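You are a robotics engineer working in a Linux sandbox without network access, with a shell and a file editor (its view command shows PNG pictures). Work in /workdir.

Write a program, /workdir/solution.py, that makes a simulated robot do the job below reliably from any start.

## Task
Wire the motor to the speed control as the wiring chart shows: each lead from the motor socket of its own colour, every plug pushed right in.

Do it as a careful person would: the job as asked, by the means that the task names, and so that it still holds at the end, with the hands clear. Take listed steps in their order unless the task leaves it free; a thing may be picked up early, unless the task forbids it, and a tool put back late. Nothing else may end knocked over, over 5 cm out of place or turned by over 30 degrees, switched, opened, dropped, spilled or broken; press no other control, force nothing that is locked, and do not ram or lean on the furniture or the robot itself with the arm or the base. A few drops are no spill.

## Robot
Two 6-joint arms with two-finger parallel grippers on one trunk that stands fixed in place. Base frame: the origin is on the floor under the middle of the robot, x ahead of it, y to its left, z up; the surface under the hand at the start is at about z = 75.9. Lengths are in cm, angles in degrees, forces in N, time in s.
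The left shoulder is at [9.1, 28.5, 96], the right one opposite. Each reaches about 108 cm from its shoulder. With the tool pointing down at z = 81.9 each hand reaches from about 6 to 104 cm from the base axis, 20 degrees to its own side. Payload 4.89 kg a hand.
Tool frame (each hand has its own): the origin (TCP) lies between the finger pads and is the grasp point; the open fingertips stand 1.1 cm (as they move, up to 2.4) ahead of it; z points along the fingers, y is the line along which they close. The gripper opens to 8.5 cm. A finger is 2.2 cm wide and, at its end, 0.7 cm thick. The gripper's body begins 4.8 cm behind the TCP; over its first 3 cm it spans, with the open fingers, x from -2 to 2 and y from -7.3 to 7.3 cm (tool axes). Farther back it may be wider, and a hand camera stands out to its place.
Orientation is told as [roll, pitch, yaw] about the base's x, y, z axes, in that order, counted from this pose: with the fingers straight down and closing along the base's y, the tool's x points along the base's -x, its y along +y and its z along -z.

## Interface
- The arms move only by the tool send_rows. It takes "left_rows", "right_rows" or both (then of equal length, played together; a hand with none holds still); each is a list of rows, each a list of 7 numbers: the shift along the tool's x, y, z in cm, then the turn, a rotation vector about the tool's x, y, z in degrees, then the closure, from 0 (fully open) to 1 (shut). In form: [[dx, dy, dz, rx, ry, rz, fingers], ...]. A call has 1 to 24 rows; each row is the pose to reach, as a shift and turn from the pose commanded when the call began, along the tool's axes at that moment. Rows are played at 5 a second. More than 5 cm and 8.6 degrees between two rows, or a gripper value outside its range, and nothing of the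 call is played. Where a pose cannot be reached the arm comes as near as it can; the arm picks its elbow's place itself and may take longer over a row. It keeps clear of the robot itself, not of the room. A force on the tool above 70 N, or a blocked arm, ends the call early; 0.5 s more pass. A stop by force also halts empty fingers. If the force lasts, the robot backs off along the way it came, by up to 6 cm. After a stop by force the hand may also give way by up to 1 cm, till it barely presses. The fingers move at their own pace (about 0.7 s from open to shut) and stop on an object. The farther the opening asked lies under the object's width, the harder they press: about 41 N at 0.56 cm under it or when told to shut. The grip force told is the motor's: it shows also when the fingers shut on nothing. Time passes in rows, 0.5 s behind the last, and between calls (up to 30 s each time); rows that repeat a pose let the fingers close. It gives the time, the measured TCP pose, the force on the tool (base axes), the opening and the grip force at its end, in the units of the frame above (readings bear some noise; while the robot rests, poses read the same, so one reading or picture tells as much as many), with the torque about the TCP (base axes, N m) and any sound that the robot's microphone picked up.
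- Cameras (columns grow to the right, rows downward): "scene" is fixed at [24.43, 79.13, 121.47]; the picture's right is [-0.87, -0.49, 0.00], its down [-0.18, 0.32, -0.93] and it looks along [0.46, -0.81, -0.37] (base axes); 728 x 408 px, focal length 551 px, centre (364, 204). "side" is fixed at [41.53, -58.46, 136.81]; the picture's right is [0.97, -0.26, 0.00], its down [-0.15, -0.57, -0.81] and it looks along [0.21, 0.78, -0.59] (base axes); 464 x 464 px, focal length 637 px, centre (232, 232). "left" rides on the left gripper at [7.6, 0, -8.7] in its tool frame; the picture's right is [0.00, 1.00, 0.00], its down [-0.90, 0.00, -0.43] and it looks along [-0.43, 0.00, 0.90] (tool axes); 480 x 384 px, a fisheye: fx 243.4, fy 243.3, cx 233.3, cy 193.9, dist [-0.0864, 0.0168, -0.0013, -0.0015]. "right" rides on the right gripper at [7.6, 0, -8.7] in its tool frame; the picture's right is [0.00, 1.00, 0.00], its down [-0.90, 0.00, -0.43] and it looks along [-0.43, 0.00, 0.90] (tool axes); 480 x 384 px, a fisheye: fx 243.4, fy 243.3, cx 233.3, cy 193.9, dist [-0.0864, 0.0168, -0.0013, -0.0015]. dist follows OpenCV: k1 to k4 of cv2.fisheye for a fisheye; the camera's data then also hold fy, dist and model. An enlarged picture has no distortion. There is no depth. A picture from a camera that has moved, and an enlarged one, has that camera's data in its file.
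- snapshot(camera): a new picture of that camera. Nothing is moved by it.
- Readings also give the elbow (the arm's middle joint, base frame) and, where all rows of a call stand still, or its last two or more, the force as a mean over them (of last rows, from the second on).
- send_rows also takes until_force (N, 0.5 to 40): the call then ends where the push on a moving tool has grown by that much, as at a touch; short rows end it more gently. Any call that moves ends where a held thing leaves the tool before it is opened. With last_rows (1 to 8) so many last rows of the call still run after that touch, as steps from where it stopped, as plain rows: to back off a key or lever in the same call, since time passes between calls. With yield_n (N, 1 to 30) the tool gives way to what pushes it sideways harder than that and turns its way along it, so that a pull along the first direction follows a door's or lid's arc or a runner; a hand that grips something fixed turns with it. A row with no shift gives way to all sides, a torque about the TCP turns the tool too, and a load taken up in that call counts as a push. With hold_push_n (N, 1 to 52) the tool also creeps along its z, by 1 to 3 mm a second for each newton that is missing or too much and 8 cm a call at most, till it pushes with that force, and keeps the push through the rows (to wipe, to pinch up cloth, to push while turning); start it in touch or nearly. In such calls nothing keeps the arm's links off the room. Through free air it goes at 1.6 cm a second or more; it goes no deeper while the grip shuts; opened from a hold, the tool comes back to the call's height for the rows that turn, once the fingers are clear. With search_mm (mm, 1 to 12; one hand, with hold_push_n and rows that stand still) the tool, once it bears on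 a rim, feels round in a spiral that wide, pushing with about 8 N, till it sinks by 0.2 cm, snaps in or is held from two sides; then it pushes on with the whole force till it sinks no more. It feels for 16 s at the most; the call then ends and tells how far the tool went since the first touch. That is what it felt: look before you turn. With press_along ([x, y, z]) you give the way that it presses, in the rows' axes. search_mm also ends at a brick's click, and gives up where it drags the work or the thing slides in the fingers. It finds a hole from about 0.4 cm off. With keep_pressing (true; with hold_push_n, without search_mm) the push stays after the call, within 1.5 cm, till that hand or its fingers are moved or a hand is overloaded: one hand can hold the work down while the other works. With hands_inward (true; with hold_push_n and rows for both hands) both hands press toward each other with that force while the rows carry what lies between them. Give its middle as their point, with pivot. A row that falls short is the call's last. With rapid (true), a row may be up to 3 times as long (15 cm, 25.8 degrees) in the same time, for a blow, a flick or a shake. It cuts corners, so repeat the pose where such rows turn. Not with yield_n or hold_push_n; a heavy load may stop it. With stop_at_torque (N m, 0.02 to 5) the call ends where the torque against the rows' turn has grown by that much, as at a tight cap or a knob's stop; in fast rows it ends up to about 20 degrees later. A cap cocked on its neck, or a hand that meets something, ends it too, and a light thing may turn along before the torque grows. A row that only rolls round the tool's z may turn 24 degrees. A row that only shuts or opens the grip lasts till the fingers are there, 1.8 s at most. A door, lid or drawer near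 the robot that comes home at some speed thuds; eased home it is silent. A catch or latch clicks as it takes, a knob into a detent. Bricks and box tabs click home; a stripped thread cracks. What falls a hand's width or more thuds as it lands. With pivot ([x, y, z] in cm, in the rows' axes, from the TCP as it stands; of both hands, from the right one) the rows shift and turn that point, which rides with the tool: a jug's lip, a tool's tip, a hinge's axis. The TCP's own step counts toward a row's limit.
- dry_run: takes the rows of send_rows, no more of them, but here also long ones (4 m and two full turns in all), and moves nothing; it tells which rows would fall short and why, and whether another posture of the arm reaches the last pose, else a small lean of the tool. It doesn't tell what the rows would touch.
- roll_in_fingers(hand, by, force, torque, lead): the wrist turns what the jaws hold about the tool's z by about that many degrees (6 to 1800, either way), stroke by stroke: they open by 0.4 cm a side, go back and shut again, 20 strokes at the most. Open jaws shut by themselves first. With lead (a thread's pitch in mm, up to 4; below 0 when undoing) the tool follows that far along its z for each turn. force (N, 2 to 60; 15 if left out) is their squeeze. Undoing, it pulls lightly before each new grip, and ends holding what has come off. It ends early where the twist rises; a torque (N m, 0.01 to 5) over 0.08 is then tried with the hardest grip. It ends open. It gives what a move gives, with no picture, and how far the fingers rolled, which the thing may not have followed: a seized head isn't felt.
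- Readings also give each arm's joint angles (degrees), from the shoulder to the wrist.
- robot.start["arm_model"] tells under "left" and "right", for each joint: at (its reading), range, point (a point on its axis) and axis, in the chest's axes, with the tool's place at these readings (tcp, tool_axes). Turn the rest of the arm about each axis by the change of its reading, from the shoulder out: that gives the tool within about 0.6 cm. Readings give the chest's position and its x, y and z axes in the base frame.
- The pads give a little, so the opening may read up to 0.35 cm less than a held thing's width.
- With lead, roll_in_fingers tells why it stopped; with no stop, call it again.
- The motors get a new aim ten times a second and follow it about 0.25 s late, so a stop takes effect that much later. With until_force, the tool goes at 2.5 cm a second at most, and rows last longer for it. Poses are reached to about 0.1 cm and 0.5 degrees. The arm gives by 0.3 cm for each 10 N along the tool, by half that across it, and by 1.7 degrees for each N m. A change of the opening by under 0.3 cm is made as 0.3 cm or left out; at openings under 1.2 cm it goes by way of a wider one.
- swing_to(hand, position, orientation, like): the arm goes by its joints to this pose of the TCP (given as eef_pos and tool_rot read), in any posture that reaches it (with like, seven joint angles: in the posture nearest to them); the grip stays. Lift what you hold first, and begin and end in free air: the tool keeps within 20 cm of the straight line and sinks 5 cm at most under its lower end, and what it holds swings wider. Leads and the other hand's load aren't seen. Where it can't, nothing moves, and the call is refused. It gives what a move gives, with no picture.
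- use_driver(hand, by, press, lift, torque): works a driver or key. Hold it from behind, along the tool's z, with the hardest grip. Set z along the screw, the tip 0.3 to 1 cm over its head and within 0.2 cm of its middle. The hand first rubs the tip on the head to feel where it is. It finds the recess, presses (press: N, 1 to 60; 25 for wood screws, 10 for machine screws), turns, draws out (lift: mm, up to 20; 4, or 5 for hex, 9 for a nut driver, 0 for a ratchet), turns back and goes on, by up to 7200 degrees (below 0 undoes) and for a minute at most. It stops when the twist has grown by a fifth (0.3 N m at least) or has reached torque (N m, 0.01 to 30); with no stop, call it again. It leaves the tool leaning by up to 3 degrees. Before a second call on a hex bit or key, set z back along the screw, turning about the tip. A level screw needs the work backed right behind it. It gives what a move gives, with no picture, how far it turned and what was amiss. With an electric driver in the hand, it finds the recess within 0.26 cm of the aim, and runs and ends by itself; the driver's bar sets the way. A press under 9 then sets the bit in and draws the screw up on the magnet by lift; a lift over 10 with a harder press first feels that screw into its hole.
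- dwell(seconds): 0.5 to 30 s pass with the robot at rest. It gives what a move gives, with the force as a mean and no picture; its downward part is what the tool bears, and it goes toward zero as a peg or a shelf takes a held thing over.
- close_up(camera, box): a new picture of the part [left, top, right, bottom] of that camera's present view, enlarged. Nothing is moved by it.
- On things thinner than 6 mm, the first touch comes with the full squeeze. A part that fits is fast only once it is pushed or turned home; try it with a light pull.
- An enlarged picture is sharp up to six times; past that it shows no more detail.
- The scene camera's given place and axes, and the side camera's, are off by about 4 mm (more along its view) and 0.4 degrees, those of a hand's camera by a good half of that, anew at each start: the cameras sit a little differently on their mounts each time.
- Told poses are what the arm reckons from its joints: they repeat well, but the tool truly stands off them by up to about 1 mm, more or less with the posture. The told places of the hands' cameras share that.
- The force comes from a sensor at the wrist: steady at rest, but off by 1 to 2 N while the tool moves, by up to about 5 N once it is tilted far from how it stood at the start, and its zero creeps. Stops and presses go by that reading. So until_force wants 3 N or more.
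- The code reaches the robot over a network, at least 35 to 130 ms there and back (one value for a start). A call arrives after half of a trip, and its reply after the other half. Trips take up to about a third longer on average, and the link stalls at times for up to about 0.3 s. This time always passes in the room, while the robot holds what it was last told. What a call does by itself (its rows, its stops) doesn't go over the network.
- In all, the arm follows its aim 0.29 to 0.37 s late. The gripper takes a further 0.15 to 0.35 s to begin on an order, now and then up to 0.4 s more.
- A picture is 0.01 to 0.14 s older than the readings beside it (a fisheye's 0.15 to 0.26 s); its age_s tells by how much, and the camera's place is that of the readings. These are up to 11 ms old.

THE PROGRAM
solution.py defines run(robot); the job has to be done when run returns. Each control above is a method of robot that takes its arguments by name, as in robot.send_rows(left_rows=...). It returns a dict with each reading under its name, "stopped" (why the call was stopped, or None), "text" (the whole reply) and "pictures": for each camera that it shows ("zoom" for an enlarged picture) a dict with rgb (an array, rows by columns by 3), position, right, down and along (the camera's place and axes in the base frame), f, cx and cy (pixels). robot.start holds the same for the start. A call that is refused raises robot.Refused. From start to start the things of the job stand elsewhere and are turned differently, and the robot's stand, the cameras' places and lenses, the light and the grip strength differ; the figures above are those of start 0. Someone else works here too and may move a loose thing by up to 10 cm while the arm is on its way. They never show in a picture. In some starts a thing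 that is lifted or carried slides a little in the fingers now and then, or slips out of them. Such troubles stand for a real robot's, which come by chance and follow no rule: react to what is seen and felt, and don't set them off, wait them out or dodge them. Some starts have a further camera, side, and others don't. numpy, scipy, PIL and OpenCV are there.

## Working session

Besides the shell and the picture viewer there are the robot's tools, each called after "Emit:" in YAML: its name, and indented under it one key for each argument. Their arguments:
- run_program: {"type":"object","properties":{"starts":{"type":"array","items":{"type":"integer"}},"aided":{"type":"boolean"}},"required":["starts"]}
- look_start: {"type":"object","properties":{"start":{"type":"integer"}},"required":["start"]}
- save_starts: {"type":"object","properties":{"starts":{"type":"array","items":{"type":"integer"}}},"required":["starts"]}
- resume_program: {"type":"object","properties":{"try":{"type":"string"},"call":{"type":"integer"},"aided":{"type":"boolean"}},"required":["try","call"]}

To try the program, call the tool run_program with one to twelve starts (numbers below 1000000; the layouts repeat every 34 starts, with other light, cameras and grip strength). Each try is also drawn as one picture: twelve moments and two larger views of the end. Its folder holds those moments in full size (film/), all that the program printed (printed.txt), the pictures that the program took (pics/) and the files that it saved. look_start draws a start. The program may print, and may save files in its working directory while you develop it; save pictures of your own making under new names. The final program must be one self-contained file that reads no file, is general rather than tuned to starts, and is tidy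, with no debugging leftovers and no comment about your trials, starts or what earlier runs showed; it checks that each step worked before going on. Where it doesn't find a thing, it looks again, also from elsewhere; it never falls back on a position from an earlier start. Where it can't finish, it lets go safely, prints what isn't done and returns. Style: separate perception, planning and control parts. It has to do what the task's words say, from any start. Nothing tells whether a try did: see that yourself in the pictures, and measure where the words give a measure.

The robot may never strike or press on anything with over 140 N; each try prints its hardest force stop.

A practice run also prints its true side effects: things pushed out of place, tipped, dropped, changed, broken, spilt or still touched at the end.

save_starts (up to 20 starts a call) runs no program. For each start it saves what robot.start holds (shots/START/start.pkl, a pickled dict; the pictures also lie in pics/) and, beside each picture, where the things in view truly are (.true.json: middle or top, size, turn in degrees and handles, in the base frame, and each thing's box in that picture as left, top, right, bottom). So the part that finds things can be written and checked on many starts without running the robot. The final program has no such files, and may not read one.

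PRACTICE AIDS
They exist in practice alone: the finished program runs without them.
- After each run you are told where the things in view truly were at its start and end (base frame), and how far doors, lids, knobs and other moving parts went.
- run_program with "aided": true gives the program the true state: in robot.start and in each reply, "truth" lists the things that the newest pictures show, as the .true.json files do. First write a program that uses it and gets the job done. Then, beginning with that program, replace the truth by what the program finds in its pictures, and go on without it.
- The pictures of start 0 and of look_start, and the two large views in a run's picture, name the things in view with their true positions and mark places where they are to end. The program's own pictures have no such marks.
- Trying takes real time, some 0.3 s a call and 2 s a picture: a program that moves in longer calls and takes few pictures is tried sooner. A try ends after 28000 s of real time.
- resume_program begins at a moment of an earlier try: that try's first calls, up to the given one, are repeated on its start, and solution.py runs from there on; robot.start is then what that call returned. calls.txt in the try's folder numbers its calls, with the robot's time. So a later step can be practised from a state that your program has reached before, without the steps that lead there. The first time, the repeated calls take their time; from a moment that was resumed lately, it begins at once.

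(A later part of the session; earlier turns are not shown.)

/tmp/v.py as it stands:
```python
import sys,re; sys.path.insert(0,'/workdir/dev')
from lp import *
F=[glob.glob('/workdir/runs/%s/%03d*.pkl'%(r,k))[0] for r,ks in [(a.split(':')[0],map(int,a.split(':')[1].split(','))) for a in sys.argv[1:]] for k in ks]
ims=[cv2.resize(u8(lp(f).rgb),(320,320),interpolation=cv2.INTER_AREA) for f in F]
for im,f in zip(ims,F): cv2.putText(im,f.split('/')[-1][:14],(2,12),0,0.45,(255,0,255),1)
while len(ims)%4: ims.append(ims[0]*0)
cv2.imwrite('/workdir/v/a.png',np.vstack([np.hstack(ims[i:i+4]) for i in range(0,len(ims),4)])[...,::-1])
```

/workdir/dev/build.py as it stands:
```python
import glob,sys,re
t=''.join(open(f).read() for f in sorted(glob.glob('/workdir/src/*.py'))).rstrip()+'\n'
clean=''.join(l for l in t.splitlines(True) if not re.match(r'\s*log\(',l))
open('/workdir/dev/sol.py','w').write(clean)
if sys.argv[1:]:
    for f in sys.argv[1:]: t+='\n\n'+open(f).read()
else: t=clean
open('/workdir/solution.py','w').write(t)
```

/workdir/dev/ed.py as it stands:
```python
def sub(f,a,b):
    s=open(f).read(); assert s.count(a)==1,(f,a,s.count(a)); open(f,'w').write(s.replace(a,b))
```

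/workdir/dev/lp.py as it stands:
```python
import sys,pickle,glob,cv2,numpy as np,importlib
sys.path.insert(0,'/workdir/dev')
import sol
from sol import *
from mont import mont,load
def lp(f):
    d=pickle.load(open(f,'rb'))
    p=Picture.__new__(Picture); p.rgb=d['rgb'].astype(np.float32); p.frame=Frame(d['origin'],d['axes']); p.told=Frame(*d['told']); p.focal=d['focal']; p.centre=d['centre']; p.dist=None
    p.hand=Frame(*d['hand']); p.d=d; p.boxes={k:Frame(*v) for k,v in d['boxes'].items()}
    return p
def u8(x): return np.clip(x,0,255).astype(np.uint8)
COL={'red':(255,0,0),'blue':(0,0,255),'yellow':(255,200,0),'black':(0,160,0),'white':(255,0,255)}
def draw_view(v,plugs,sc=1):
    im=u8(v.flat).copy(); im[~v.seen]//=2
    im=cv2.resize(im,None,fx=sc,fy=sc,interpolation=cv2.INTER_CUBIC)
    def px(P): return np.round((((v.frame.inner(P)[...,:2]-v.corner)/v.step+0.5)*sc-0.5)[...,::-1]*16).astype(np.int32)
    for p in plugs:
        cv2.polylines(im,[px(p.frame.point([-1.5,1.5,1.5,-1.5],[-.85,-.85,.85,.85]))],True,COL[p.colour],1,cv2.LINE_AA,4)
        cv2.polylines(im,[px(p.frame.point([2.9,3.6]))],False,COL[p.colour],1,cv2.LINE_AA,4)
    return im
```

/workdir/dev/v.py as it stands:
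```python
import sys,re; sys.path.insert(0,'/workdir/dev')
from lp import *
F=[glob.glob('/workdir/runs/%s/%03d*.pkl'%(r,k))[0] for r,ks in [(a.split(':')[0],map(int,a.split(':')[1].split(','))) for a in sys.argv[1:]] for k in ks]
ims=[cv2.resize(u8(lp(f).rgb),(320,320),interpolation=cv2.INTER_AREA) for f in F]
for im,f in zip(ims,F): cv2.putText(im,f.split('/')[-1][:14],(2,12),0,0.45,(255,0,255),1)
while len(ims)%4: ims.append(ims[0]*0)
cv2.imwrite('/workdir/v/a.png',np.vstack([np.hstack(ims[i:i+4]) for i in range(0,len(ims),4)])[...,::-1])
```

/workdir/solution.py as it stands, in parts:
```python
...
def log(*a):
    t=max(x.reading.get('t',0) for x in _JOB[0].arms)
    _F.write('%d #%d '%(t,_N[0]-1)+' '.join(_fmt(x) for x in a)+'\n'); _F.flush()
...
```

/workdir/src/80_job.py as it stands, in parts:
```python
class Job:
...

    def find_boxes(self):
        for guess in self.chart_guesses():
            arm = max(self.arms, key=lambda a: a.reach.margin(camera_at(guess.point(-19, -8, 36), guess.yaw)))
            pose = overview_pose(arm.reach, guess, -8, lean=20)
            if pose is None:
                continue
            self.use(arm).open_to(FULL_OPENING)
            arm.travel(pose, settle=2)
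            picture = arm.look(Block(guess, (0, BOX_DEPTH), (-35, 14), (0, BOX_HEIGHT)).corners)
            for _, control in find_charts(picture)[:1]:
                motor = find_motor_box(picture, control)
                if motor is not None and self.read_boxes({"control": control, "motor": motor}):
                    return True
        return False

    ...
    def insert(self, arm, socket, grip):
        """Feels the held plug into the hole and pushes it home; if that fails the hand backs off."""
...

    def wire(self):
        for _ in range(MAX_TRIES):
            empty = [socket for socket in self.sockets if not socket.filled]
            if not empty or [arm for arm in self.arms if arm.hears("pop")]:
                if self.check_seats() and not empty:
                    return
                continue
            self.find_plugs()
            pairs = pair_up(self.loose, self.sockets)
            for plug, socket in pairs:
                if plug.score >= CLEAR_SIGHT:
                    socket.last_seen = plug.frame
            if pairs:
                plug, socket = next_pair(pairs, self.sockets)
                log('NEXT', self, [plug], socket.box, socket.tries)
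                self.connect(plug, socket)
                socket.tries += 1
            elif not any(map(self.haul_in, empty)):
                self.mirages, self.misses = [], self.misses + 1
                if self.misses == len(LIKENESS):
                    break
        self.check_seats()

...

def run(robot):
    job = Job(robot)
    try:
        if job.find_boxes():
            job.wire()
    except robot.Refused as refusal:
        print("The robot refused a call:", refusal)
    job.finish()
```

Emit:
run_program:
  starts: [219,226,222,209,216,224,214,218,227,208,225,213]

```text
start 219: the program ran to its end; ended at 512 s after 238 calls; force stops 0; side effects: none; picture: runs/037_start219/film.png
truly, at the start (base frame, cm): yellow patch lead middle [61.7, -1.8, 76.2]; yellow plug middle [60.8, 18.7, 76.5], turned 71.0 degrees; yellow plug middle [62.6, -22.3, 76.5], turned -83.0 degrees; white patch lead middle [65.9, 0.2, 76.2]; white plug middle [65.8, 20.7, 76.5], turned 74.0 degrees; white plug middle [65.8, -20.3, 76.5], turned -94.0 degrees; black patch lead middle [68.0, -9.3, 76.2]; black plug middle [69.4, 11.2, 76.5], turned 76.0 degrees; black plug middle [66.6, -29.7, 76.5], turned -91.0 degrees; blue patch lead middle [70.7, -0.4, 76.2]; blue plug middle [70.0, 20.1, 76.5], turned 119.0 degrees; blue plug middle [71.5, -20.8, 76.5], turned -102.0 degrees; red patch lead middle [74.8, -0.3, 76.2]; red plug middle [74.3, 20.1, 76.5], turned 97.0 degrees; red plug middle [75.5, -20.8, 76.5], turned -94.0 degrees; meter switch middle [96.6, 9.0, 78.2], turned to 0.0 degrees (shut 0.0, open 90.0)
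truly, at the end (base frame, cm): yellow patch lead middle [67.6, -7.2, 78.8]; yellow plug middle [76.2, 5.9, 79.9], turned 63.0 degrees; yellow plug middle [76.2, -20.7, 79.9], turned 141.0 degrees; white patch lead middle [67.7, 3.3, 78.7]; white plug middle [76.2, 16.7, 79.9], turned 69.0 degrees; white plug middle [76.2, -9.9, 79.9], turned -84.0 degrees; black patch lead middle [66.2, -7.6, 77.9]; black plug middle [76.2, 2.3, 79.9], turned -101.0 degrees; black plug middle [76.2, -17.1, 79.9], turned -172.0 degrees; blue patch lead middle [66.3, 3.2, 77.8]; blue plug middle [76.2, 13.1, 79.9], turned 104.0 degrees; blue plug middle [76.2, -6.3, 79.9], turned 127.0 degrees; red patch lead middle [66.9, -2.0, 77.7]; red plug middle [76.2, 9.5, 79.9], turned -95.0 degrees; red plug middle [76.2, -13.5, 79.9], turned -130.0 degrees
truly, parts that move: meter switch turns from 0 (shut) to 90 (open) degrees: 0 at the start, 0 to 0 on the way, 0 at the end; red mains switch turns from 0 (shut) to 90 (open) degrees: 0 at the start, 0 to 0 on the way, 0 at the end

start 226: the program ran to its end; ended at 554 s after 270 calls; force stops 0; side effects: none; picture: runs/037_start226/film.png
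truly, at the start (base frame, cm): yellow patch lead middle [66.1, -17.9, 76.2]; yellow plug middle [66.4, 2.5, 76.5], turned 67.0 degrees; yellow plug middle [65.7, -38.4, 76.5], turned -86.0 degrees; white patch lead middle [70.8, -3.4, 76.2]; white plug middle [71.2, 17.1, 76.5], turned 73.0 degrees; white plug middle [70.4, -23.9, 76.5], turned -95.0 degrees; black patch lead middle [72.7, -18.2, 76.2]; black plug middle [73.5, 2.3, 76.5], turned 77.0 degrees; black plug middle [71.8, -38.6, 76.5], turned -90.0 degrees; blue patch lead middle [75.7, -4.5, 76.2]; blue plug middle [75.0, 16.0, 76.5], turned 119.0 degrees; blue plug middle [76.3, -25.0, 76.5], turned -103.0 degrees; red patch lead middle [81.0, -10.2, 76.2]; red plug middle [81.2, 10.3, 76.5], turned 95.0 degrees; red plug middle [81.0, -30.7, 76.5], turned -96.0 degrees
truly, at the end (base frame, cm): yellow patch lead middle [72.6, -17.2, 78.8]; yellow plug middle [81.2, -4.1, 79.9], turned 92.0 degrees; yellow plug middle [81.2, -30.7, 79.9], turned 37.0 degrees; white patch lead middle [72.6, -6.4, 78.4]; white plug middle [81.2, 6.7, 79.9], turned -103.0 degrees; white plug middle [81.2, -19.9, 79.9], turned 101.0 degrees; black patch lead middle [71.2, -17.3, 77.9]; black plug middle [81.2, -7.7, 79.9], turned -97.0 degrees; black plug middle [81.2, -27.1, 79.9], turned 110.0 degrees; blue patch lead middle [71.7, -7.5, 78.1]; blue plug middle [81.2, 3.1, 79.9], turned 124.0 degrees; blue plug middle [81.2, -16.3, 79.9], turned 104.0 degrees; red patch lead middle [71.9, -12.4, 77.8]; red plug middle [81.2, -0.5, 79.9], turned 101.0 degrees; red plug middle [81.2, -23.5, 79.9], turned 87.0 degrees
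truly, parts that move: meter switch turns from 0 (shut) to 90 (open) degrees: 0 at the start, 0 to 0 on the way, 0 at the end; red mains switch turns from 0 (shut) to 90 (open) degrees: 0 at the start, 0 to 0 on the way, 0 at the end

start 222: the program ran to its end; ended at 528 s after 259 calls; force stops 0; side effects: none; picture: runs/037_start222/film.png
truly, at the start (base frame, cm): yellow patch lead middle [63.3, -10.1, 76.2]; yellow plug middle [63.6, 10.4, 76.5], turned 68.0 degrees; yellow plug middle [62.9, -30.6, 76.5], turned -86.0 degrees; white patch lead middle [66.8, 4.5, 76.2]; white plug middle [67.0, 25.0, 76.5], turned 74.0 degrees; white plug middle [66.5, -16.0, 76.5], turned -95.0 degrees; black patch lead middle [61.2, -1.5, 76.2]; black plug middle [61.3, 19.0, 76.5], turned 79.0 degrees; black plug middle [60.9, -22.0, 76.5], turned -88.0 degrees; blue patch lead middle [75.9, 10.4, 76.2]; blue plug middle [79.1, 30.7, 76.5], turned 117.0 degrees; blue plug middle [74.1, -10.0, 76.5], turned -118.0 degrees; red patch lead middle [71.5, -7.9, 76.2]; red plug middle [73.6, 12.5, 76.5], turned 90.0 degrees; red plug middle [69.6, -28.3, 76.5], turned -101.0 degrees
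truly, at the end (base frame, cm): yellow patch lead middle [67.7, -7.4, 78.5]; yellow plug middle [76.2, 5.9, 79.9], turned 61.0 degrees; yellow plug middle [76.2, -20.7, 79.9], turned -108.0 degrees; white patch lead middle [67.8, 3.5, 78.1]; white plug middle [76.2, 16.7, 79.9], turned -105.0 degrees; white plug middle [76.2, -9.9, 79.9], turned -46.0 degrees; black patch lead middle [66.1, -7.4, 78.3]; black plug middle [76.2, 2.3, 79.9], turned 72.0 degrees; black plug middle [76.2, -17.1, 79.9], turned 147.0 degrees; blue patch lead middle [66.2, 3.3, 77.8]; blue plug middle [76.2, 13.1, 79.9], turned 124.0 degrees; blue plug middle [76.2, -6.3, 79.9], turned 98.0 degrees; red patch lead middle [66.9, -2.5, 77.7]; red plug middle [76.2, 9.5, 79.9], turned -89.0 degrees; red plug middle [76.2, -13.5, 79.9], turned 76.0 degrees
truly, parts that move: meter switch turns from 0 (shut) to 90 (open) degrees: 0 at the start, 0 to 0 on the way, 0 at the end; red mains switch turns from 0 (shut) to 90 (open) degrees: 0 at the start, 0 to 0 on the way, 0 at the end

start 209: the program ran to its end; ended at 635 s after 300 calls; force stops 1, the hardest at 70 N; side effects: none; picture: runs/037_start209/film.png
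truly, at the start (base frame, cm): yellow patch lead middle [62.6, -9.3, 76.2]; yellow plug middle [60.7, 11.1, 76.5], turned 57.0 degrees; yellow plug middle [65.2, -29.6, 76.5], turned -95.0 degrees; white patch lead middle [63.5, 1.5, 76.2]; white plug middle [61.7, 22.0, 76.5], turned 67.0 degrees; white plug middle [65.1, -18.9, 76.5], turned -89.0 degrees; black patch lead middle [68.6, -0.1, 76.2]; black plug middle [68.2, 20.4, 76.5], turned 80.0 degrees; black plug middle [68.8, -20.6, 76.5], turned -87.0 degrees; blue patch lead middle [76.6, 8.1, 76.2]; blue plug middle [76.3, 28.7, 76.5], turned 142.0 degrees; blue plug middle [76.8, -12.4, 76.5], turned -133.0 degrees; red patch lead middle [74.8, -0.8, 76.2]; red plug middle [75.6, 19.6, 76.5], turned 91.0 degrees; red plug middle [75.6, -21.2, 76.5], turned -99.0 degrees
truly, at the end (base frame, cm): yellow patch lead middle [67.6, -7.2, 78.7]; yellow plug middle [76.2, 5.9, 79.9], turned 84.0 degrees; yellow plug middle [76.2, -20.7, 79.9], turned 13.0 degrees; white patch lead middle [67.8, 3.3, 78.4]; white plug middle [76.2, 16.7, 79.9], turned -10.0 degrees; white plug middle [76.2, -9.9, 79.9], turned 75.0 degrees; black patch lead middle [67.4, -5.8, 77.6]; black plug middle [76.2, 2.3, 79.9], turned -18.0 degrees; black plug middle [76.2, -17.1, 79.9], turned -89.0 degrees; blue patch lead middle [67.2, 1.5, 77.7]; blue plug middle [76.2, 13.1, 79.9], turned -128.0 degrees; blue plug middle [76.2, -6.3, 79.9], turned 165.0 degrees; red patch lead middle [67.2, -2.3, 77.6]; red plug middle [76.2, 9.5, 79.9], turned 38.0 degrees; red plug middle [76.2, -13.5, 79.9], turned -77.0 degrees
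truly, parts that move: meter switch turns from 0 (shut) to 90 (open) degrees: 0 at the start, 0 to 0 on the way, 0 at the end; red mains switch turns from 0 (shut) to 90 (open) degrees: 0 at the start, 0 to 0 on the way, 0 at the end

start 216: the program ran to its end; ended at 538 s after 261 calls; force stops 0; side effects: none; picture: runs/037_start216/film.png
truly, at the start (base frame, cm): yellow patch lead middle [63.1, -3.3, 76.2]; yellow plug middle [63.3, 17.2, 76.5], turned 57.0 degrees; yellow plug middle [63.4, -23.8, 76.5], turned -83.0 degrees; white patch lead middle [70.1, 12.8, 76.3]; white plug middle [75.7, 32.1, 76.5], turned 47.0 degrees; white plug middle [64.1, -6.3, 76.5], turned -99.0 degrees; black patch lead middle [66.5, 3.2, 76.2]; black plug middle [67.0, 23.7, 76.5], turned 78.0 degrees; black plug middle [67.5, -17.2, 76.5], turned -87.0 degrees; blue patch lead middle [70.8, 8.5, 76.3]; blue plug middle [70.9, 29.0, 76.5], turned 99.0 degrees; blue plug middle [70.5, -12.0, 76.5], turned -123.0 degrees; red patch lead middle [74.0, 0.1, 76.2]; red plug middle [75.7, 20.5, 76.5], turned 90.0 degrees; red plug middle [72.4, -20.4, 76.5], turned -101.0 degrees; meter switch middle [96.6, 14.0, 78.2], turned to 0.0 degrees (shut 0.0, open 90.0)
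truly, at the end (base frame, cm): yellow patch lead middle [67.6, -2.1, 78.9]; yellow plug middle [76.2, 10.9, 79.9], turned 30.0 degrees; yellow plug middle [76.2, -15.7, 79.9], turned 15.0 degrees; white patch lead middle [67.7, 8.4, 78.4]; white plug middle [76.2, 21.7, 79.9], turned 37.0 degrees; white plug middle [76.2, -4.9, 79.9], turned -103.0 degrees; black patch lead middle [66.7, -0.8, 78.2]; black plug middle [76.2, 7.3, 79.9], turned -85.0 degrees; black plug middle [76.2, -12.1, 79.9], turned -90.0 degrees; blue patch lead middle [66.3, 8.2, 77.7]; blue plug middle [76.2, 18.1, 79.9], turned -152.0 degrees; blue plug middle [76.2, -1.3, 79.9], turned 177.0 degrees; red patch lead middle [66.9, 2.6, 77.8]; red plug middle [76.2, 14.5, 79.9], turned 92.0 degrees; red plug middle [76.2, -8.5, 79.9], turned 85.0 degrees
truly, parts that move: meter switch turns from 0 (shut) to 90 (open) degrees: 0 at the start, 0 to 0 on the way, 0 at the end; red mains switch turns from 0 (shut) to 90 (open) degrees: 0 at the start, 0 to 0 on the way, 0 at the end

start 224: the program ran to its end; ended at 599 s after 274 calls; force stops 0; side effects: none; picture: runs/037_start224/film.png
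truly, at the start (base frame, cm): yellow patch lead middle [67.1, 7.1, 76.2]; yellow plug middle [67.4, 27.6, 76.5], turned 67.0 degrees; yellow plug middle [66.7, -13.4, 76.5], turned -86.0 degrees; white patch lead middle [71.8, 15.5, 76.2]; white plug middle [73.3, 35.9, 76.5], turned 70.0 degrees; white plug middle [70.3, -5.0, 76.5], turned -98.0 degrees; black patch lead middle [76.6, 18.3, 76.2]; black plug middle [78.3, 38.7, 76.5], turned 128.0 degrees; black plug middle [73.7, -2.0, 76.5], turned -109.0 degrees; blue patch lead middle [76.6, 10.2, 76.3]; blue plug middle [74.3, 30.4, 76.5], turned 85.0 degrees; blue plug middle [76.8, -10.3, 76.5], turned -81.0 degrees; red patch lead middle [80.5, 3.6, 76.2]; red plug middle [80.0, 24.1, 76.5], turned 97.0 degrees; red plug middle [81.1, -16.9, 76.5], turned -94.0 degrees
truly, at the end (base frame, cm): yellow patch lead middle [72.7, 2.9, 78.7]; yellow plug middle [81.2, 15.9, 79.9], turned 94.0 degrees; yellow plug middle [81.2, -10.7, 79.9], turned -143.0 degrees; white patch lead middle [73.0, 13.7, 78.7]; white plug middle [81.2, 26.7, 79.9], turned 131.0 degrees; white plug middle [81.2, 0.1, 79.9], turned 18.0 degrees; black patch lead middle [73.4, 5.8, 77.7]; black plug middle [81.2, 12.3, 79.9], turned -20.0 degrees; black plug middle [81.2, -7.1, 79.9], turned -127.0 degrees; blue patch lead middle [72.4, 10.9, 78.0]; blue plug middle [81.2, 23.1, 79.9], turned 90.0 degrees; blue plug middle [81.2, 3.7, 79.9], turned -84.0 degrees; red patch lead middle [72.0, 8.2, 78.1]; red plug middle [81.2, 19.5, 79.9], turned 173.0 degrees; red plug middle [81.2, -3.5, 79.9], turned 80.0 degrees
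truly, parts that move: meter switch turns from 0 (shut) to 90 (open) degrees: 0 at the start, 0 to 0 on the way, 0 at the end; red mains switch turns from 0 (shut) to 90 (open) degrees: 0 at the start, 0 to 0 on the way, 0 at the end

start 214: the program ran to its end; ended at 522 s after 247 calls; force stops 0; side effects: none; picture: runs/037_start214/film.png
truly, at the start (base frame, cm): yellow patch lead middle [67.6, -17.1, 76.2]; yellow plug middle [68.3, 3.4, 76.5], turned 66.0 degrees; yellow plug middle [66.8, -37.6, 76.5], turned -87.0 degrees; white patch lead middle [70.9, -4.3, 76.2]; white plug middle [70.5, 16.2, 76.5], turned 76.0 degrees; white plug middle [71.3, -24.8, 76.5], turned -95.0 degrees; black patch lead middle [72.6, -15.3, 76.2]; black plug middle [73.2, 5.2, 76.5], turned 77.0 degrees; black plug middle [71.9, -35.8, 76.5], turned -89.0 degrees; blue patch lead middle [76.8, -0.2, 76.2]; blue plug middle [76.8, 20.3, 76.5], turned 117.0 degrees; blue plug middle [76.9, -20.7, 76.5], turned -105.0 degrees; red patch lead middle [78.8, -11.0, 76.2]; red plug middle [80.9, 9.4, 76.5], turned 90.0 degrees; red plug middle [76.8, -31.4, 76.5], turned -102.0 degrees
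truly, at the end (base frame, cm): yellow patch lead middle [72.7, -17.1, 78.7]; yellow plug middle [81.2, -4.1, 79.9], turned 92.0 degrees; yellow plug middle [81.2, -30.7, 79.9], turned -28.0 degrees; white patch lead middle [72.9, -6.3, 78.4]; white plug middle [81.2, 6.7, 79.9], turned -179.0 degrees; white plug middle [81.2, -19.9, 79.9], turned 90.0 degrees; black patch lead middle [71.3, -17.3, 77.8]; black plug middle [81.2, -7.7, 79.9], turned -81.0 degrees; black plug middle [81.2, -27.1, 79.9], turned 92.0 degrees; blue patch lead middle [71.3, -6.8, 77.7]; blue plug middle [81.2, 3.1, 79.9], turned -176.0 degrees; blue plug middle [81.2, -16.3, 79.9], turned 112.0 degrees; red patch lead middle [71.9, -12.4, 77.8]; red plug middle [81.2, -0.5, 79.9], turned 112.0 degrees; red plug middle [81.2, -23.5, 79.9], turned 88.0 degrees
truly, parts that move: meter switch turns from 0 (shut) to 90 (open) degrees: 0 at the start, 0 to 0 on the way, 0 at the end; red mains switch turns from 0 (shut) to 90 (open) degrees: 0 at the start, 0 to 0 on the way, 0 at the end

start 218: the program ran to its end; ended at 568 s after 253 calls; force stops 0; side effects: none; picture: runs/037_start218/film.png
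truly, at the start (base frame, cm): yellow patch lead middle [72.5, 0.0, 76.2]; yellow plug middle [72.9, 20.5, 76.5], turned 67.0 degrees; yellow plug middle [72.0, -20.5, 76.5], turned -86.0 degrees; white patch lead middle [76.9, 2.9, 76.2]; white plug middle [77.4, 23.4, 76.5], turned 72.0 degrees; white plug middle [76.3, -17.6, 76.5], turned -95.0 degrees; black patch lead middle [78.3, -10.1, 76.2]; black plug middle [78.2, 10.4, 76.5], turned 83.0 degrees; black plug middle [78.4, -30.6, 76.5], turned -87.0 degrees; blue patch lead middle [80.8, 7.4, 76.2]; blue plug middle [81.5, 27.9, 76.5], turned 115.0 degrees; blue plug middle [80.2, -13.1, 76.5], turned -106.0 degrees; red patch lead middle [85.1, -0.5, 76.2]; red plug middle [85.1, 20.0, 76.5], turned 96.0 degrees; red plug middle [85.2, -21.0, 76.5], turned -96.0 degrees
truly, at the end (base frame, cm): yellow patch lead middle [77.6, -7.1, 78.8]; yellow plug middle [86.2, 5.9, 79.9], turned -40.0 degrees; yellow plug middle [86.2, -20.7, 79.9], turned -68.0 degrees; white patch lead middle [77.7, 3.5, 78.1]; white plug middle [86.2, 16.7, 79.9], turned 129.0 degrees; white plug middle [86.2, -9.9, 79.9], turned 91.0 degrees; black patch lead middle [76.4, -7.9, 77.7]; black plug middle [86.2, 2.3, 79.9], turned -99.0 degrees; black plug middle [86.2, -17.1, 79.9], turned -32.0 degrees; blue patch lead middle [76.9, 3.9, 77.9]; blue plug middle [86.2, 13.1, 79.9], turned 94.0 degrees; blue plug middle [86.2, -6.3, 79.9], turned -108.0 degrees; red patch lead middle [77.2, -2.6, 77.7]; red plug middle [86.2, 9.5, 79.9], turned -93.0 degrees; red plug middle [86.2, -13.5, 79.9], turned -99.0 degrees
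truly, parts that move: meter switch turns from 0 (shut) to 90 (open) degrees: 0 at the start, 0 to 0 on the way, 0 at the end; red mains switch turns from 0 (shut) to 90 (open) degrees: 0 at the start, 0 to 0 on the way, 0 at the end

start 227: the program ran to its end; ended at 543 s after 251 calls; force stops 0; side effects: none; picture: runs/037_start227/film.png
truly, at the start (base frame, cm): yellow patch lead middle [67.2, -1.1, 76.2]; yellow plug middle [67.7, 19.4, 76.5], turned 67.0 degrees; yellow plug middle [66.6, -21.6, 76.5], turned -87.0 degrees; white patch lead middle [71.4, 8.3, 76.2]; white plug middle [72.4, 28.8, 76.5], turned 72.0 degrees; white plug middle [70.3, -12.2, 76.5], turned -97.0 degrees; black patch lead middle [75.8, -4.9, 76.2]; black plug middle [74.6, 15.6, 76.5], turned 82.0 degrees; black plug middle [76.8, -25.4, 76.5], turned -85.0 degrees; blue patch lead middle [77.7, 9.0, 76.3]; blue plug middle [77.3, 29.2, 76.5], turned 91.0 degrees; blue plug middle [81.5, -11.0, 76.5], turned -48.0 degrees; red patch lead middle [79.8, 3.7, 76.2]; red plug middle [80.9, 23.9, 76.5], turned 76.0 degrees; red plug middle [77.7, -16.6, 76.5], turned -112.0 degrees
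truly, at the end (base frame, cm): yellow patch lead middle [72.7, -2.2, 78.6]; yellow plug middle [81.2, 10.9, 79.9], turned -156.0 degrees; yellow plug middle [81.2, -15.7, 79.9], turned -69.0 degrees; white patch lead middle [72.9, 8.0, 78.2]; white plug middle [81.2, 21.7, 79.9], turned -143.0 degrees; white plug middle [81.2, -4.9, 79.9], turned 166.0 degrees; black patch lead middle [72.0, -4.3, 78.0]; black plug middle [81.2, 7.3, 79.9], turned -85.0 degrees; black plug middle [81.2, -12.1, 79.9], turned 157.0 degrees; blue patch lead middle [71.2, 8.6, 77.9]; blue plug middle [81.2, 18.1, 79.9], turned 161.0 degrees; blue plug middle [81.2, -1.3, 79.9], turned 149.0 degrees; red patch lead middle [72.1, 3.1, 77.5]; red plug middle [81.2, 14.5, 79.9], turned -95.0 degrees; red plug middle [81.2, -8.5, 79.9], turned 92.0 degrees
truly, parts that move: meter switch turns from 0 (shut) to 90 (open) degrees: 0 at the start, 0 to 0 on the way, 0 at the end; red mains switch turns from 0 (shut) to 90 (open) degrees: 0 at the start, 0 to 0 on the way, 0 at the end

start 208: the program ran to its end; ended at 566 s after 283 calls; force stops 0; side effects: none; picture: runs/037_start208/film.png
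truly, at the start (base frame, cm): yellow patch lead middle [37.2, -50.0, 76.3]; yellow plug middle [48.6, -33.2, 76.5], turned 51.0 degrees; yellow plug middle [25.6, -66.7, 76.5], turned -61.0 degrees; white patch lead middle [49.6, -39.2, 76.2]; white plug middle [64.4, -25.0, 76.5], turned -61.0 degrees; white plug middle [34.1, -52.5, 76.6], turned -145.0 degrees; black patch lead middle [41.4, -42.6, 76.2]; black plug middle [57.1, -29.6, 76.5], turned 27.0 degrees; black plug middle [26.1, -56.1, 76.5], turned -146.0 degrees; blue patch lead middle [50.3, -43.8, 76.2]; blue plug middle [64.6, -29.1, 76.5], turned 73.0 degrees; blue plug middle [36.0, -58.5, 76.5], turned -149.0 degrees; red patch lead middle [49.1, -51.6, 76.2]; red plug middle [63.8, -37.2, 76.5], turned 10.0 degrees; red plug middle [34.5, -65.9, 76.5], turned -170.0 degrees; hand brush middle [29.0, -120.9, 99.9], turned -131.0 degrees
truly, at the end (base frame, cm): yellow patch lead middle [43.1, -46.0, 77.9]; yellow plug middle [58.1, -42.6, 79.9], turned 99.0 degrees; yellow plug middle [39.2, -61.4, 79.9], turned 22.0 degrees; white patch lead middle [50.1, -39.7, 77.7]; white plug middle [65.7, -35.0, 79.8], turned 46.0 degrees; white plug middle [46.9, -53.8, 79.9], turned -136.0 degrees; black patch lead middle [41.6, -45.0, 77.9]; black plug middle [55.5, -45.2, 79.9], turned -28.0 degrees; black plug middle [41.8, -58.9, 79.9], turned -136.0 degrees; blue patch lead middle [48.8, -40.5, 77.8]; blue plug middle [63.1, -37.5, 79.9], turned 45.0 degrees; blue plug middle [49.4, -51.3, 79.9], turned 2.0 degrees; red patch lead middle [46.9, -41.0, 77.7]; red plug middle [60.6, -40.1, 79.9], turned -137.0 degrees; red plug middle [44.4, -56.3, 79.9], turned 152.0 degrees
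truly, parts that move: meter switch turns from 0 (shut) to 90 (open) degrees: 0 at the start, 0 to 0 on the way, 0 at the end; red mains switch turns from 0 (shut) to 90 (open) degrees: 0 at the start, 0 to 0 on the way, 0 at the end

start 225: the program ran to its end; ended at 470 s after 237 calls; force stops 0; side effects: none; picture: runs/037_start225/film.png
truly, at the start (base frame, cm): yellow patch lead middle [62.1, -17.2, 76.2]; yellow plug middle [64.8, 3.1, 76.5], turned 54.0 degrees; yellow plug middle [61.1, -37.7, 76.5], turned -66.0 degrees; white patch lead middle [61.4, -6.8, 76.2]; white plug middle [63.0, 13.6, 76.5], turned 56.0 degrees; white plug middle [60.1, -27.2, 76.5], turned -107.0 degrees; black patch lead middle [68.6, -14.4, 76.2]; black plug middle [68.3, 6.1, 76.5], turned 80.0 degrees; black plug middle [68.8, -34.9, 76.5], turned -87.0 degrees; blue patch lead middle [74.6, -5.0, 76.2]; blue plug middle [77.4, 15.3, 76.5], turned 127.0 degrees; blue plug middle [71.3, -25.2, 76.5], turned -96.0 degrees; red patch lead middle [75.0, -17.8, 76.3]; red plug middle [72.7, 2.4, 76.6], turned 104.0 degrees; red plug middle [75.4, -38.3, 76.5], turned -108.0 degrees
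truly, at the end (base frame, cm): yellow patch lead middle [67.7, -17.3, 78.5]; yellow plug middle [76.2, -4.1, 79.9], turned -38.0 degrees; yellow plug middle [76.2, -30.7, 79.9], turned 99.0 degrees; white patch lead middle [67.7, -6.7, 78.6]; white plug middle [76.2, 6.7, 79.9], turned 124.0 degrees; white plug middle [76.2, -19.9, 79.9], turned -165.0 degrees; black patch lead middle [66.2, -17.4, 77.8]; black plug middle [76.2, -7.7, 79.9], turned 87.0 degrees; black plug middle [76.2, -27.1, 79.9], turned 178.0 degrees; blue patch lead middle [66.3, -6.6, 77.6]; blue plug middle [76.2, 3.1, 79.9], turned 141.0 degrees; blue plug middle [76.2, -16.3, 79.9], turned 116.0 degrees; red patch lead middle [66.8, -12.3, 77.8]; red plug middle [76.2, -0.5, 79.9], turned -94.0 degrees; red plug middle [76.1, -23.5, 79.9], turned 4.0 degrees
truly, parts that move: meter switch turns from 0 (shut) to 90 (open) degrees: 0 at the start, 0 to 0 on the way, 0 at the end; red mains switch turns from 0 (shut) to 90 (open) degrees: 0 at the start, 0 to 0 on the way, 0 at the end

start 213: the program ran to its end; ended at 456 s after 225 calls; force stops 0; side effects: none; picture: runs/037_start213/film.png
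truly, at the start (base frame, cm): yellow patch lead middle [42.7, 37.5, 76.2]; yellow plug middle [28.7, 52.5, 76.5], turned 110.0 degrees; yellow plug middle [56.7, 22.5, 76.5], turned -8.0 degrees; white patch lead middle [37.1, 41.7, 76.2]; white plug middle [22.7, 56.3, 76.5], turned 119.0 degrees; white plug middle [51.4, 27.0, 76.5], turned -90.0 degrees; black patch lead middle [53.9, 36.9, 76.2]; black plug middle [39.0, 51.0, 76.5], turned 126.0 degrees; black plug middle [68.7, 22.7, 76.5], turned -41.0 degrees; blue patch lead middle [49.1, 48.9, 76.3]; blue plug middle [36.2, 64.6, 76.5], turned -156.0 degrees; blue plug middle [61.6, 32.7, 76.6], turned -49.0 degrees; red patch lead middle [53.5, 42.8, 76.3]; red plug middle [39.3, 57.6, 76.5], turned -162.0 degrees; red plug middle [67.9, 28.3, 76.5], turned -118.0 degrees; plain yoke clamp middle [31.0, 105.9, 76.3], turned 67.0 degrees
truly, at the end (base frame, cm): yellow patch lead middle [52.8, 35.7, 78.8]; yellow plug middle [49.7, 51.0, 79.9], turned 123.0 degrees; yellow plug middle [68.5, 32.2, 79.9], turned -5.0 degrees; white patch lead middle [45.3, 43.3, 78.7]; white plug middle [42.1, 58.6, 79.9], turned 143.0 degrees; white plug middle [60.9, 39.8, 79.9], turned 109.0 degrees; black patch lead middle [52.1, 34.5, 77.9]; black plug middle [52.2, 48.5, 79.9], turned -129.0 degrees; black plug middle [66.0, 34.7, 79.9], turned -106.0 degrees; blue patch lead middle [44.5, 42.1, 77.8]; blue plug middle [44.6, 56.1, 79.9], turned -47.0 degrees; blue plug middle [58.3, 42.4, 79.9], turned -164.0 degrees; red patch lead middle [48.9, 38.5, 77.8]; red plug middle [47.1, 53.5, 79.9], turned -45.0 degrees; red plug middle [63.4, 37.3, 79.9], turned 127.0 degrees
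truly, parts that move: meter switch turns from 0 (shut) to 90 (open) degrees: 0 at the start, 0 to 0 on the way, 0 at the end; red mains switch turns from 0 (shut) to 90 (open) degrees: 0 at the start, 0 to 0 on the way, 0 at the end
```

```bash
cd /workdir && rm -rf /tmp/src_v10 && cp -r src /tmp/src_v10; python3 dev/odd.py runs/037* | cut -c1-600
```

```text
== 037_start208 14 tries 
#30 (t9)   [red -8.4 11.7 79 1.09] control 1 | grasp right [1.9 7.22 0 <[0.25 0 -2.37]|[14.0 6.0 0]>] | down [-0.05 0.06 -0.61] True
   S S .(t-3) . X S(t-2) .(t0) . . . .(t-6) .h . .
== 037_start209 14 tries 
#26    [blu 1.8 12.9 33 0.88] control 0 | grasp left [3.8 13.1 0 <[0 0 -2.52]|[6.87 1.33 79.08]>] | down [-0.08 -0.02 -0.11] | ! STOP in grip/pick_up at 70 N (the readings are from after the stop)| grip 0 35.4
   S .(t-8) S X S(t10) .h(t-4) . .(t-3) . . .h . . .
== 037_start213 10 tries 
   . .h(t7) .h . . . . . .h .
== 037_start214 11 tries 
   S .(t8) .h .h . . . . . . .
== 037_start216 11 tries 
   S .(t0) . .h . .h . .h . . .
== 037_start218 12 tries 
   . S .(t-3) . . S .(t-3) . . . . .
== 037_start219 11 tries 
   . S p2(t-7) .h . . . p2 . . .
== 037_start222 10 tries 
   . . .(t-5) . . .(t-3) . .e(t1) . .h
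== 037_start224 13 tries 
#9    [red -2.7 4.3 91 0.92] control 0 | grasp left [1.9 4.58 0 <[0.25 0 -2.39]|[20 0 0]>] | down [0.04 0.04 -0.21] True | ! @3 the held thing left the tool| grip 0 34.7
   X S(t-18) .(t-1) S . p2(t-1) . . p2 . . . .
== 037_start225 10 tries 
#30    [red -2.4 -26.4 -33 0.8] motor 0 | grasp right [2.4 2.13 0 <[0.7 0 -2.45]|[-7.0 12.0 0]>] | down [0.02 0.01 0.02] | grip 1.27 40.9 | held [-0.03 -0.02 -0.04 -4.92] 1.08 | held [-0.19 -0.01 0 -9.69] 0.91 | held [-0.02 -0.03 0.03 -0.4] 1.07 | hole 0.02 1.29 | p0.11:0.15 p0.2:0.48 push 0.76 | rock 1.39 True
   . . . X . . .h . . .
== 037_start226 12 tries 
#16 (t10)   [red -5.9 11.1 90 0.97] control 1 | grasp left [2.4 0.22 0 ] | down [-0.04 0.05 0] | grip 1.33 39.8 | held [-0.16 0.07 -0.07 -8.88] 1.08 | held [-0.15 0.06 -0.06 -8.8] 1.1 | held [-0.15 0.06 -0.06 -9.03] 1.05 | spot -6.0 10.81
   S X .h(t-4) . .h . . p2 . . . .
== 037_start227 12 tries 
   S .(t-7) . S . .(t0) . . . . . .
```

```bash
cd /workdir && grep -n -B8 -A12 "STOP" runs/037_start209/log.txt | cut -c1-260; rm -f v/a.png; python3 dev/v.py 037_start209:27,28,31,32
```

```text
47-131 #23 carry True 3.00 None
48-139 #26 plugs  [red -5.7 -26.4 -78 1.07; red -1.5 13.3 69 1.06; bla -9.3 10.9 89 1.06; yel -12.2 -39.3 -79 1.03; bla -8.4 -30.2 -88 0.96; blu 1.8 12.9 33 0.88; yel -16.8 1.5 97 0.84; whi -12.2 -28.5 -87 0.75; whi -15.9 12.6 91 0.68; bla -4.7 -49.7 6 0.55; b
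49-139 #26 hidden  [red -1.9 10.3 80 0.65]
50-139 #26 NEXT  [blu 1.8 12.9 33 0.88] control 0
51-149 #27 close  [red -1.6 13.0 64 1.02]
52-149 #27 outline [blu 1.4 12.5 35 1.11] 1.75
53-149 #27 grasp left [3.80 13.10 0.00 <[-0.00 -0.00 -2.52]|[6.87 1.33 79.08]>]
54-161 #27 down [-0.08 -0.02 -0.11] False
55:161 #27   ! STOP in grip/pick_up at 70 N (the readings are from after the stop); the commanded pose is now the measured on stopped in row 3 (left hand): the force on the tool passed its limit at 70 N (the readings are from after the 
56-163 #27 grip 0.00 35.40
57-169 #30 plugs  [bla -8.7 -30.0 -89 1.09; red -5.9 -26.4 -79 1.08; yel -12.3 -39.2 -79 1.06; bla -9.3 10.9 90 1.06; yel -16.8 1.5 97 1.04; red -1.4 13.2 68 1.03; whi -12.3 -28.4 -88 0.90; whi -15.8 12.4 92 0.72; bla -5.3 -49.7 -7 0.58]
58-178 #32 plugs  [bla -8.7 -30.0 -89 1.09; red -5.9 -26.4 -79 1.08; yel -12.3 -39.2 -79 1.06; bla -9.3 10.9 90 1.06; yel -16.8 1.5 97 1.04; red -1.4 13.2 68 1.03; whi -12.3 -28.4 -88 0.90; whi -15.8 12.4 92 0.72; bla -5.3 -49.7 -7 0.58; bla 2.4 -33.2 161 0.52
59-185 #34 plugs  [bla -8.7 -30.0 -89 1.09; red -5.9 -26.4 -79 1.08; bla -9.3 10.7 90 1.08; blu 1.8 11.3 31 1.07; yel -12.3 -39.2 -79 1.06; yel -16.8 1.5 97 1.04; red -1.4 13.2 68 1.03; whi -12.3 -28.4 -88 0.90; whi -15.6 12.2 91 0.82; bla -5.3 -49.7 -7 0.58; 
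60-185 #34 hidden  []
61-185 #34 NEXT  [blu 1.8 11.3 31 1.07] control 1
62-191 #35 close  [red -1.5 12.9 62 0.99]
63-191 #35 outline [blu 1.5 11.3 32 1.12] 1.76
64-201 #36 tilt 10.28 1.26 0.29
65-201 #36 grasp left [3.80 9.14 0.00 <[0.30 -0.00 -2.52]|[28.00 0.00 90.00]>]
66-208 #36 down [-0.01 0.02 -0.00] False
67-210 #36 grip 3.04 43.90
```

View /workdir/v/a.png

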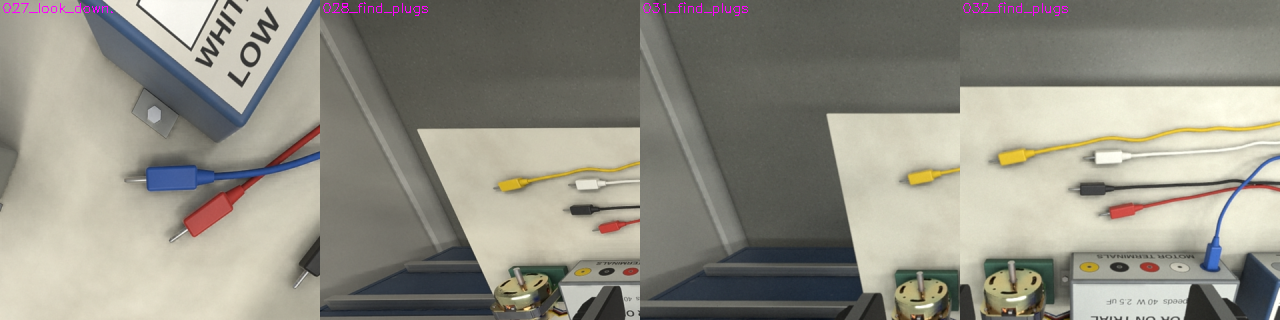

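```bash
cd /workdir && python3 dev/build.py && awk 'length>120{print FILENAME": "FNR}' solution.py; (python3 -m pyflakes solution.py || true) 2>&1 | head; python3 - <<'EOF'
import ast,re
s=open('/workdir/solution.py').read(); t=ast.parse(s)
names=set()
for n in ast.walk(t):
    if isinstance(n,(ast.FunctionDef,ast.ClassDef)): names.add(n.name)
    if isinstance(n,ast.Name) and isinstance(n.ctx,ast.Store): names.add(n.id)
    if isinstance(n,ast.Attribute) and isinstance(n.ctx,ast.Store): names.add(n.attr)
    if isinstance(n,ast.arg): names.add(n.arg)
print([n for n in names if len(re.findall(r'\b'+n+r'\b',s))<2])
# unused locals / args per function
for f in ast.walk(t):
    if isinstance(f,ast.FunctionDef):
        st={n.id for n in ast.walk(f) if isinstance(n,ast.Name) and isinstance(n.ctx,ast.Store)}|{a.arg for a in f.args.args}
        ld={n.id for n in ast.walk(f) if isinstance(n,ast.Name) and isinstance(n.ctx,ast.Load)}
        u=st-ld-{'_','self'}
        if u: print(f.name,u)
print(len(s.splitlines()), re.findall(r'\blog\(.*',s)[:8], 'open(' in s)
print([f.name for f in ast.walk(t) if isinstance(f,ast.FunctionDef) and not ast.get_docstring(f) and f.end_lineno-f.lineno>7])
EOF
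grep -n "#" solution.py | grep -v "====\|-----" | cut -c1-150
```

```text
python3.13: No module named pyflakes
[]
1608 ['log(flat.mean(-1) + 20), (0, 0), 0.04 / step)', 'log(relative + 0.01) @ np.float32([-1, 0, 2])', 'log(flat.mean(-1) + 10), (0, 0), 0.07 / step)', 'log(flat + 30), (0, 0), 1.0)'] False
['__init__', '__init__', '__init__', 'find_boxes', 'wire']
18:# The bench's height, and how far its front edge is from the faces of the boxes.
21:# The two boxes.
26:# A plug, measured from the middle of its body; the pin points forward.
34:# Geometry
110:# Perception
371:# Rectangles round a plug as (weight, range along it, range to either side of it).
377:# How like a plug a thing must look, at first and after each search that found none.
379:# From this likeness on a thing is taken for a plug without doubt, and is remembered.
439:    # White is brighter and bluer than the bench is in full light, and stands out of its own shadow.
529:# A lying plug's outline from above, as shapes for crosswise and for lengthwise edges.
586:# The edges of a held plug that its own camera sees: the pin's tip, the top of the body's front and the
587:# bottom of its rear. Each has the middle and the radius of its rounding, and shapes for crosswise and
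588:# lengthwise edges.
646:# Planning
648:# A hand's frame lies at the TCP with x forward (away from the camera), y left and z up
649:# when the fingers point down, so it is level with a plug that it holds.
733:# The gripper's outline as (height over the fingertips, half its width, how far it stands out beyond a pad).
926:    # Between its two sockets a cord forms half an ellipse that sinks to the bench in the middle.
944:    # A plug may yet be swept toward the box when the other end of its lead is moved.
947:    # The other end of the socket's own lead is dragged along, under other cords or out toward the bench's edge.
952:    # Any cord that moves may push a plug off that lies right at the edge.
954:    # A white plug is hard to see in a cord's shadow.
964:        # Other things being equal, the leads next to the boxes come first, and those that fail wait.
968:    # A lead that is begun lies on top of the others, which may throw its loose end off the bench.
1019:# Control
1024:# A pin that has gone in this far is surely in the hole.
1026:# Places (sideways, up) to try the pin at, and the steps (push, pitch) of rocking it in.
```

```bash
cd /workdir && python3 - <<'EOF'
import sys; sys.path.insert(0,'dev')
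from ed import sub
sub('src/80_job.py','''    def find_boxes(self):
''','''    def find_boxes(self):
        """Checks one guess after another with a hand's camera; tells whether the boxes were found and read."""
''')
sub('src/80_job.py','''    def wire(self):
''','''    def wire(self):
        """Looks afresh before each plug, and goes on till every socket is seen to be filled."""
''')
sub('src/80_job.py','''def run(robot):
''','''def run(robot):
    """Does the whole job."""
''')
EOF
python3 dev/build.py && python3 -c "import ast;ast.parse(open('/workdir/solution.py').read())" && md5sum solution.py && grep -c "^ *log(" solution.py
```

```text
fad25ed8c00d8e4a824b85b7060fa7d9  solution.py
0
```

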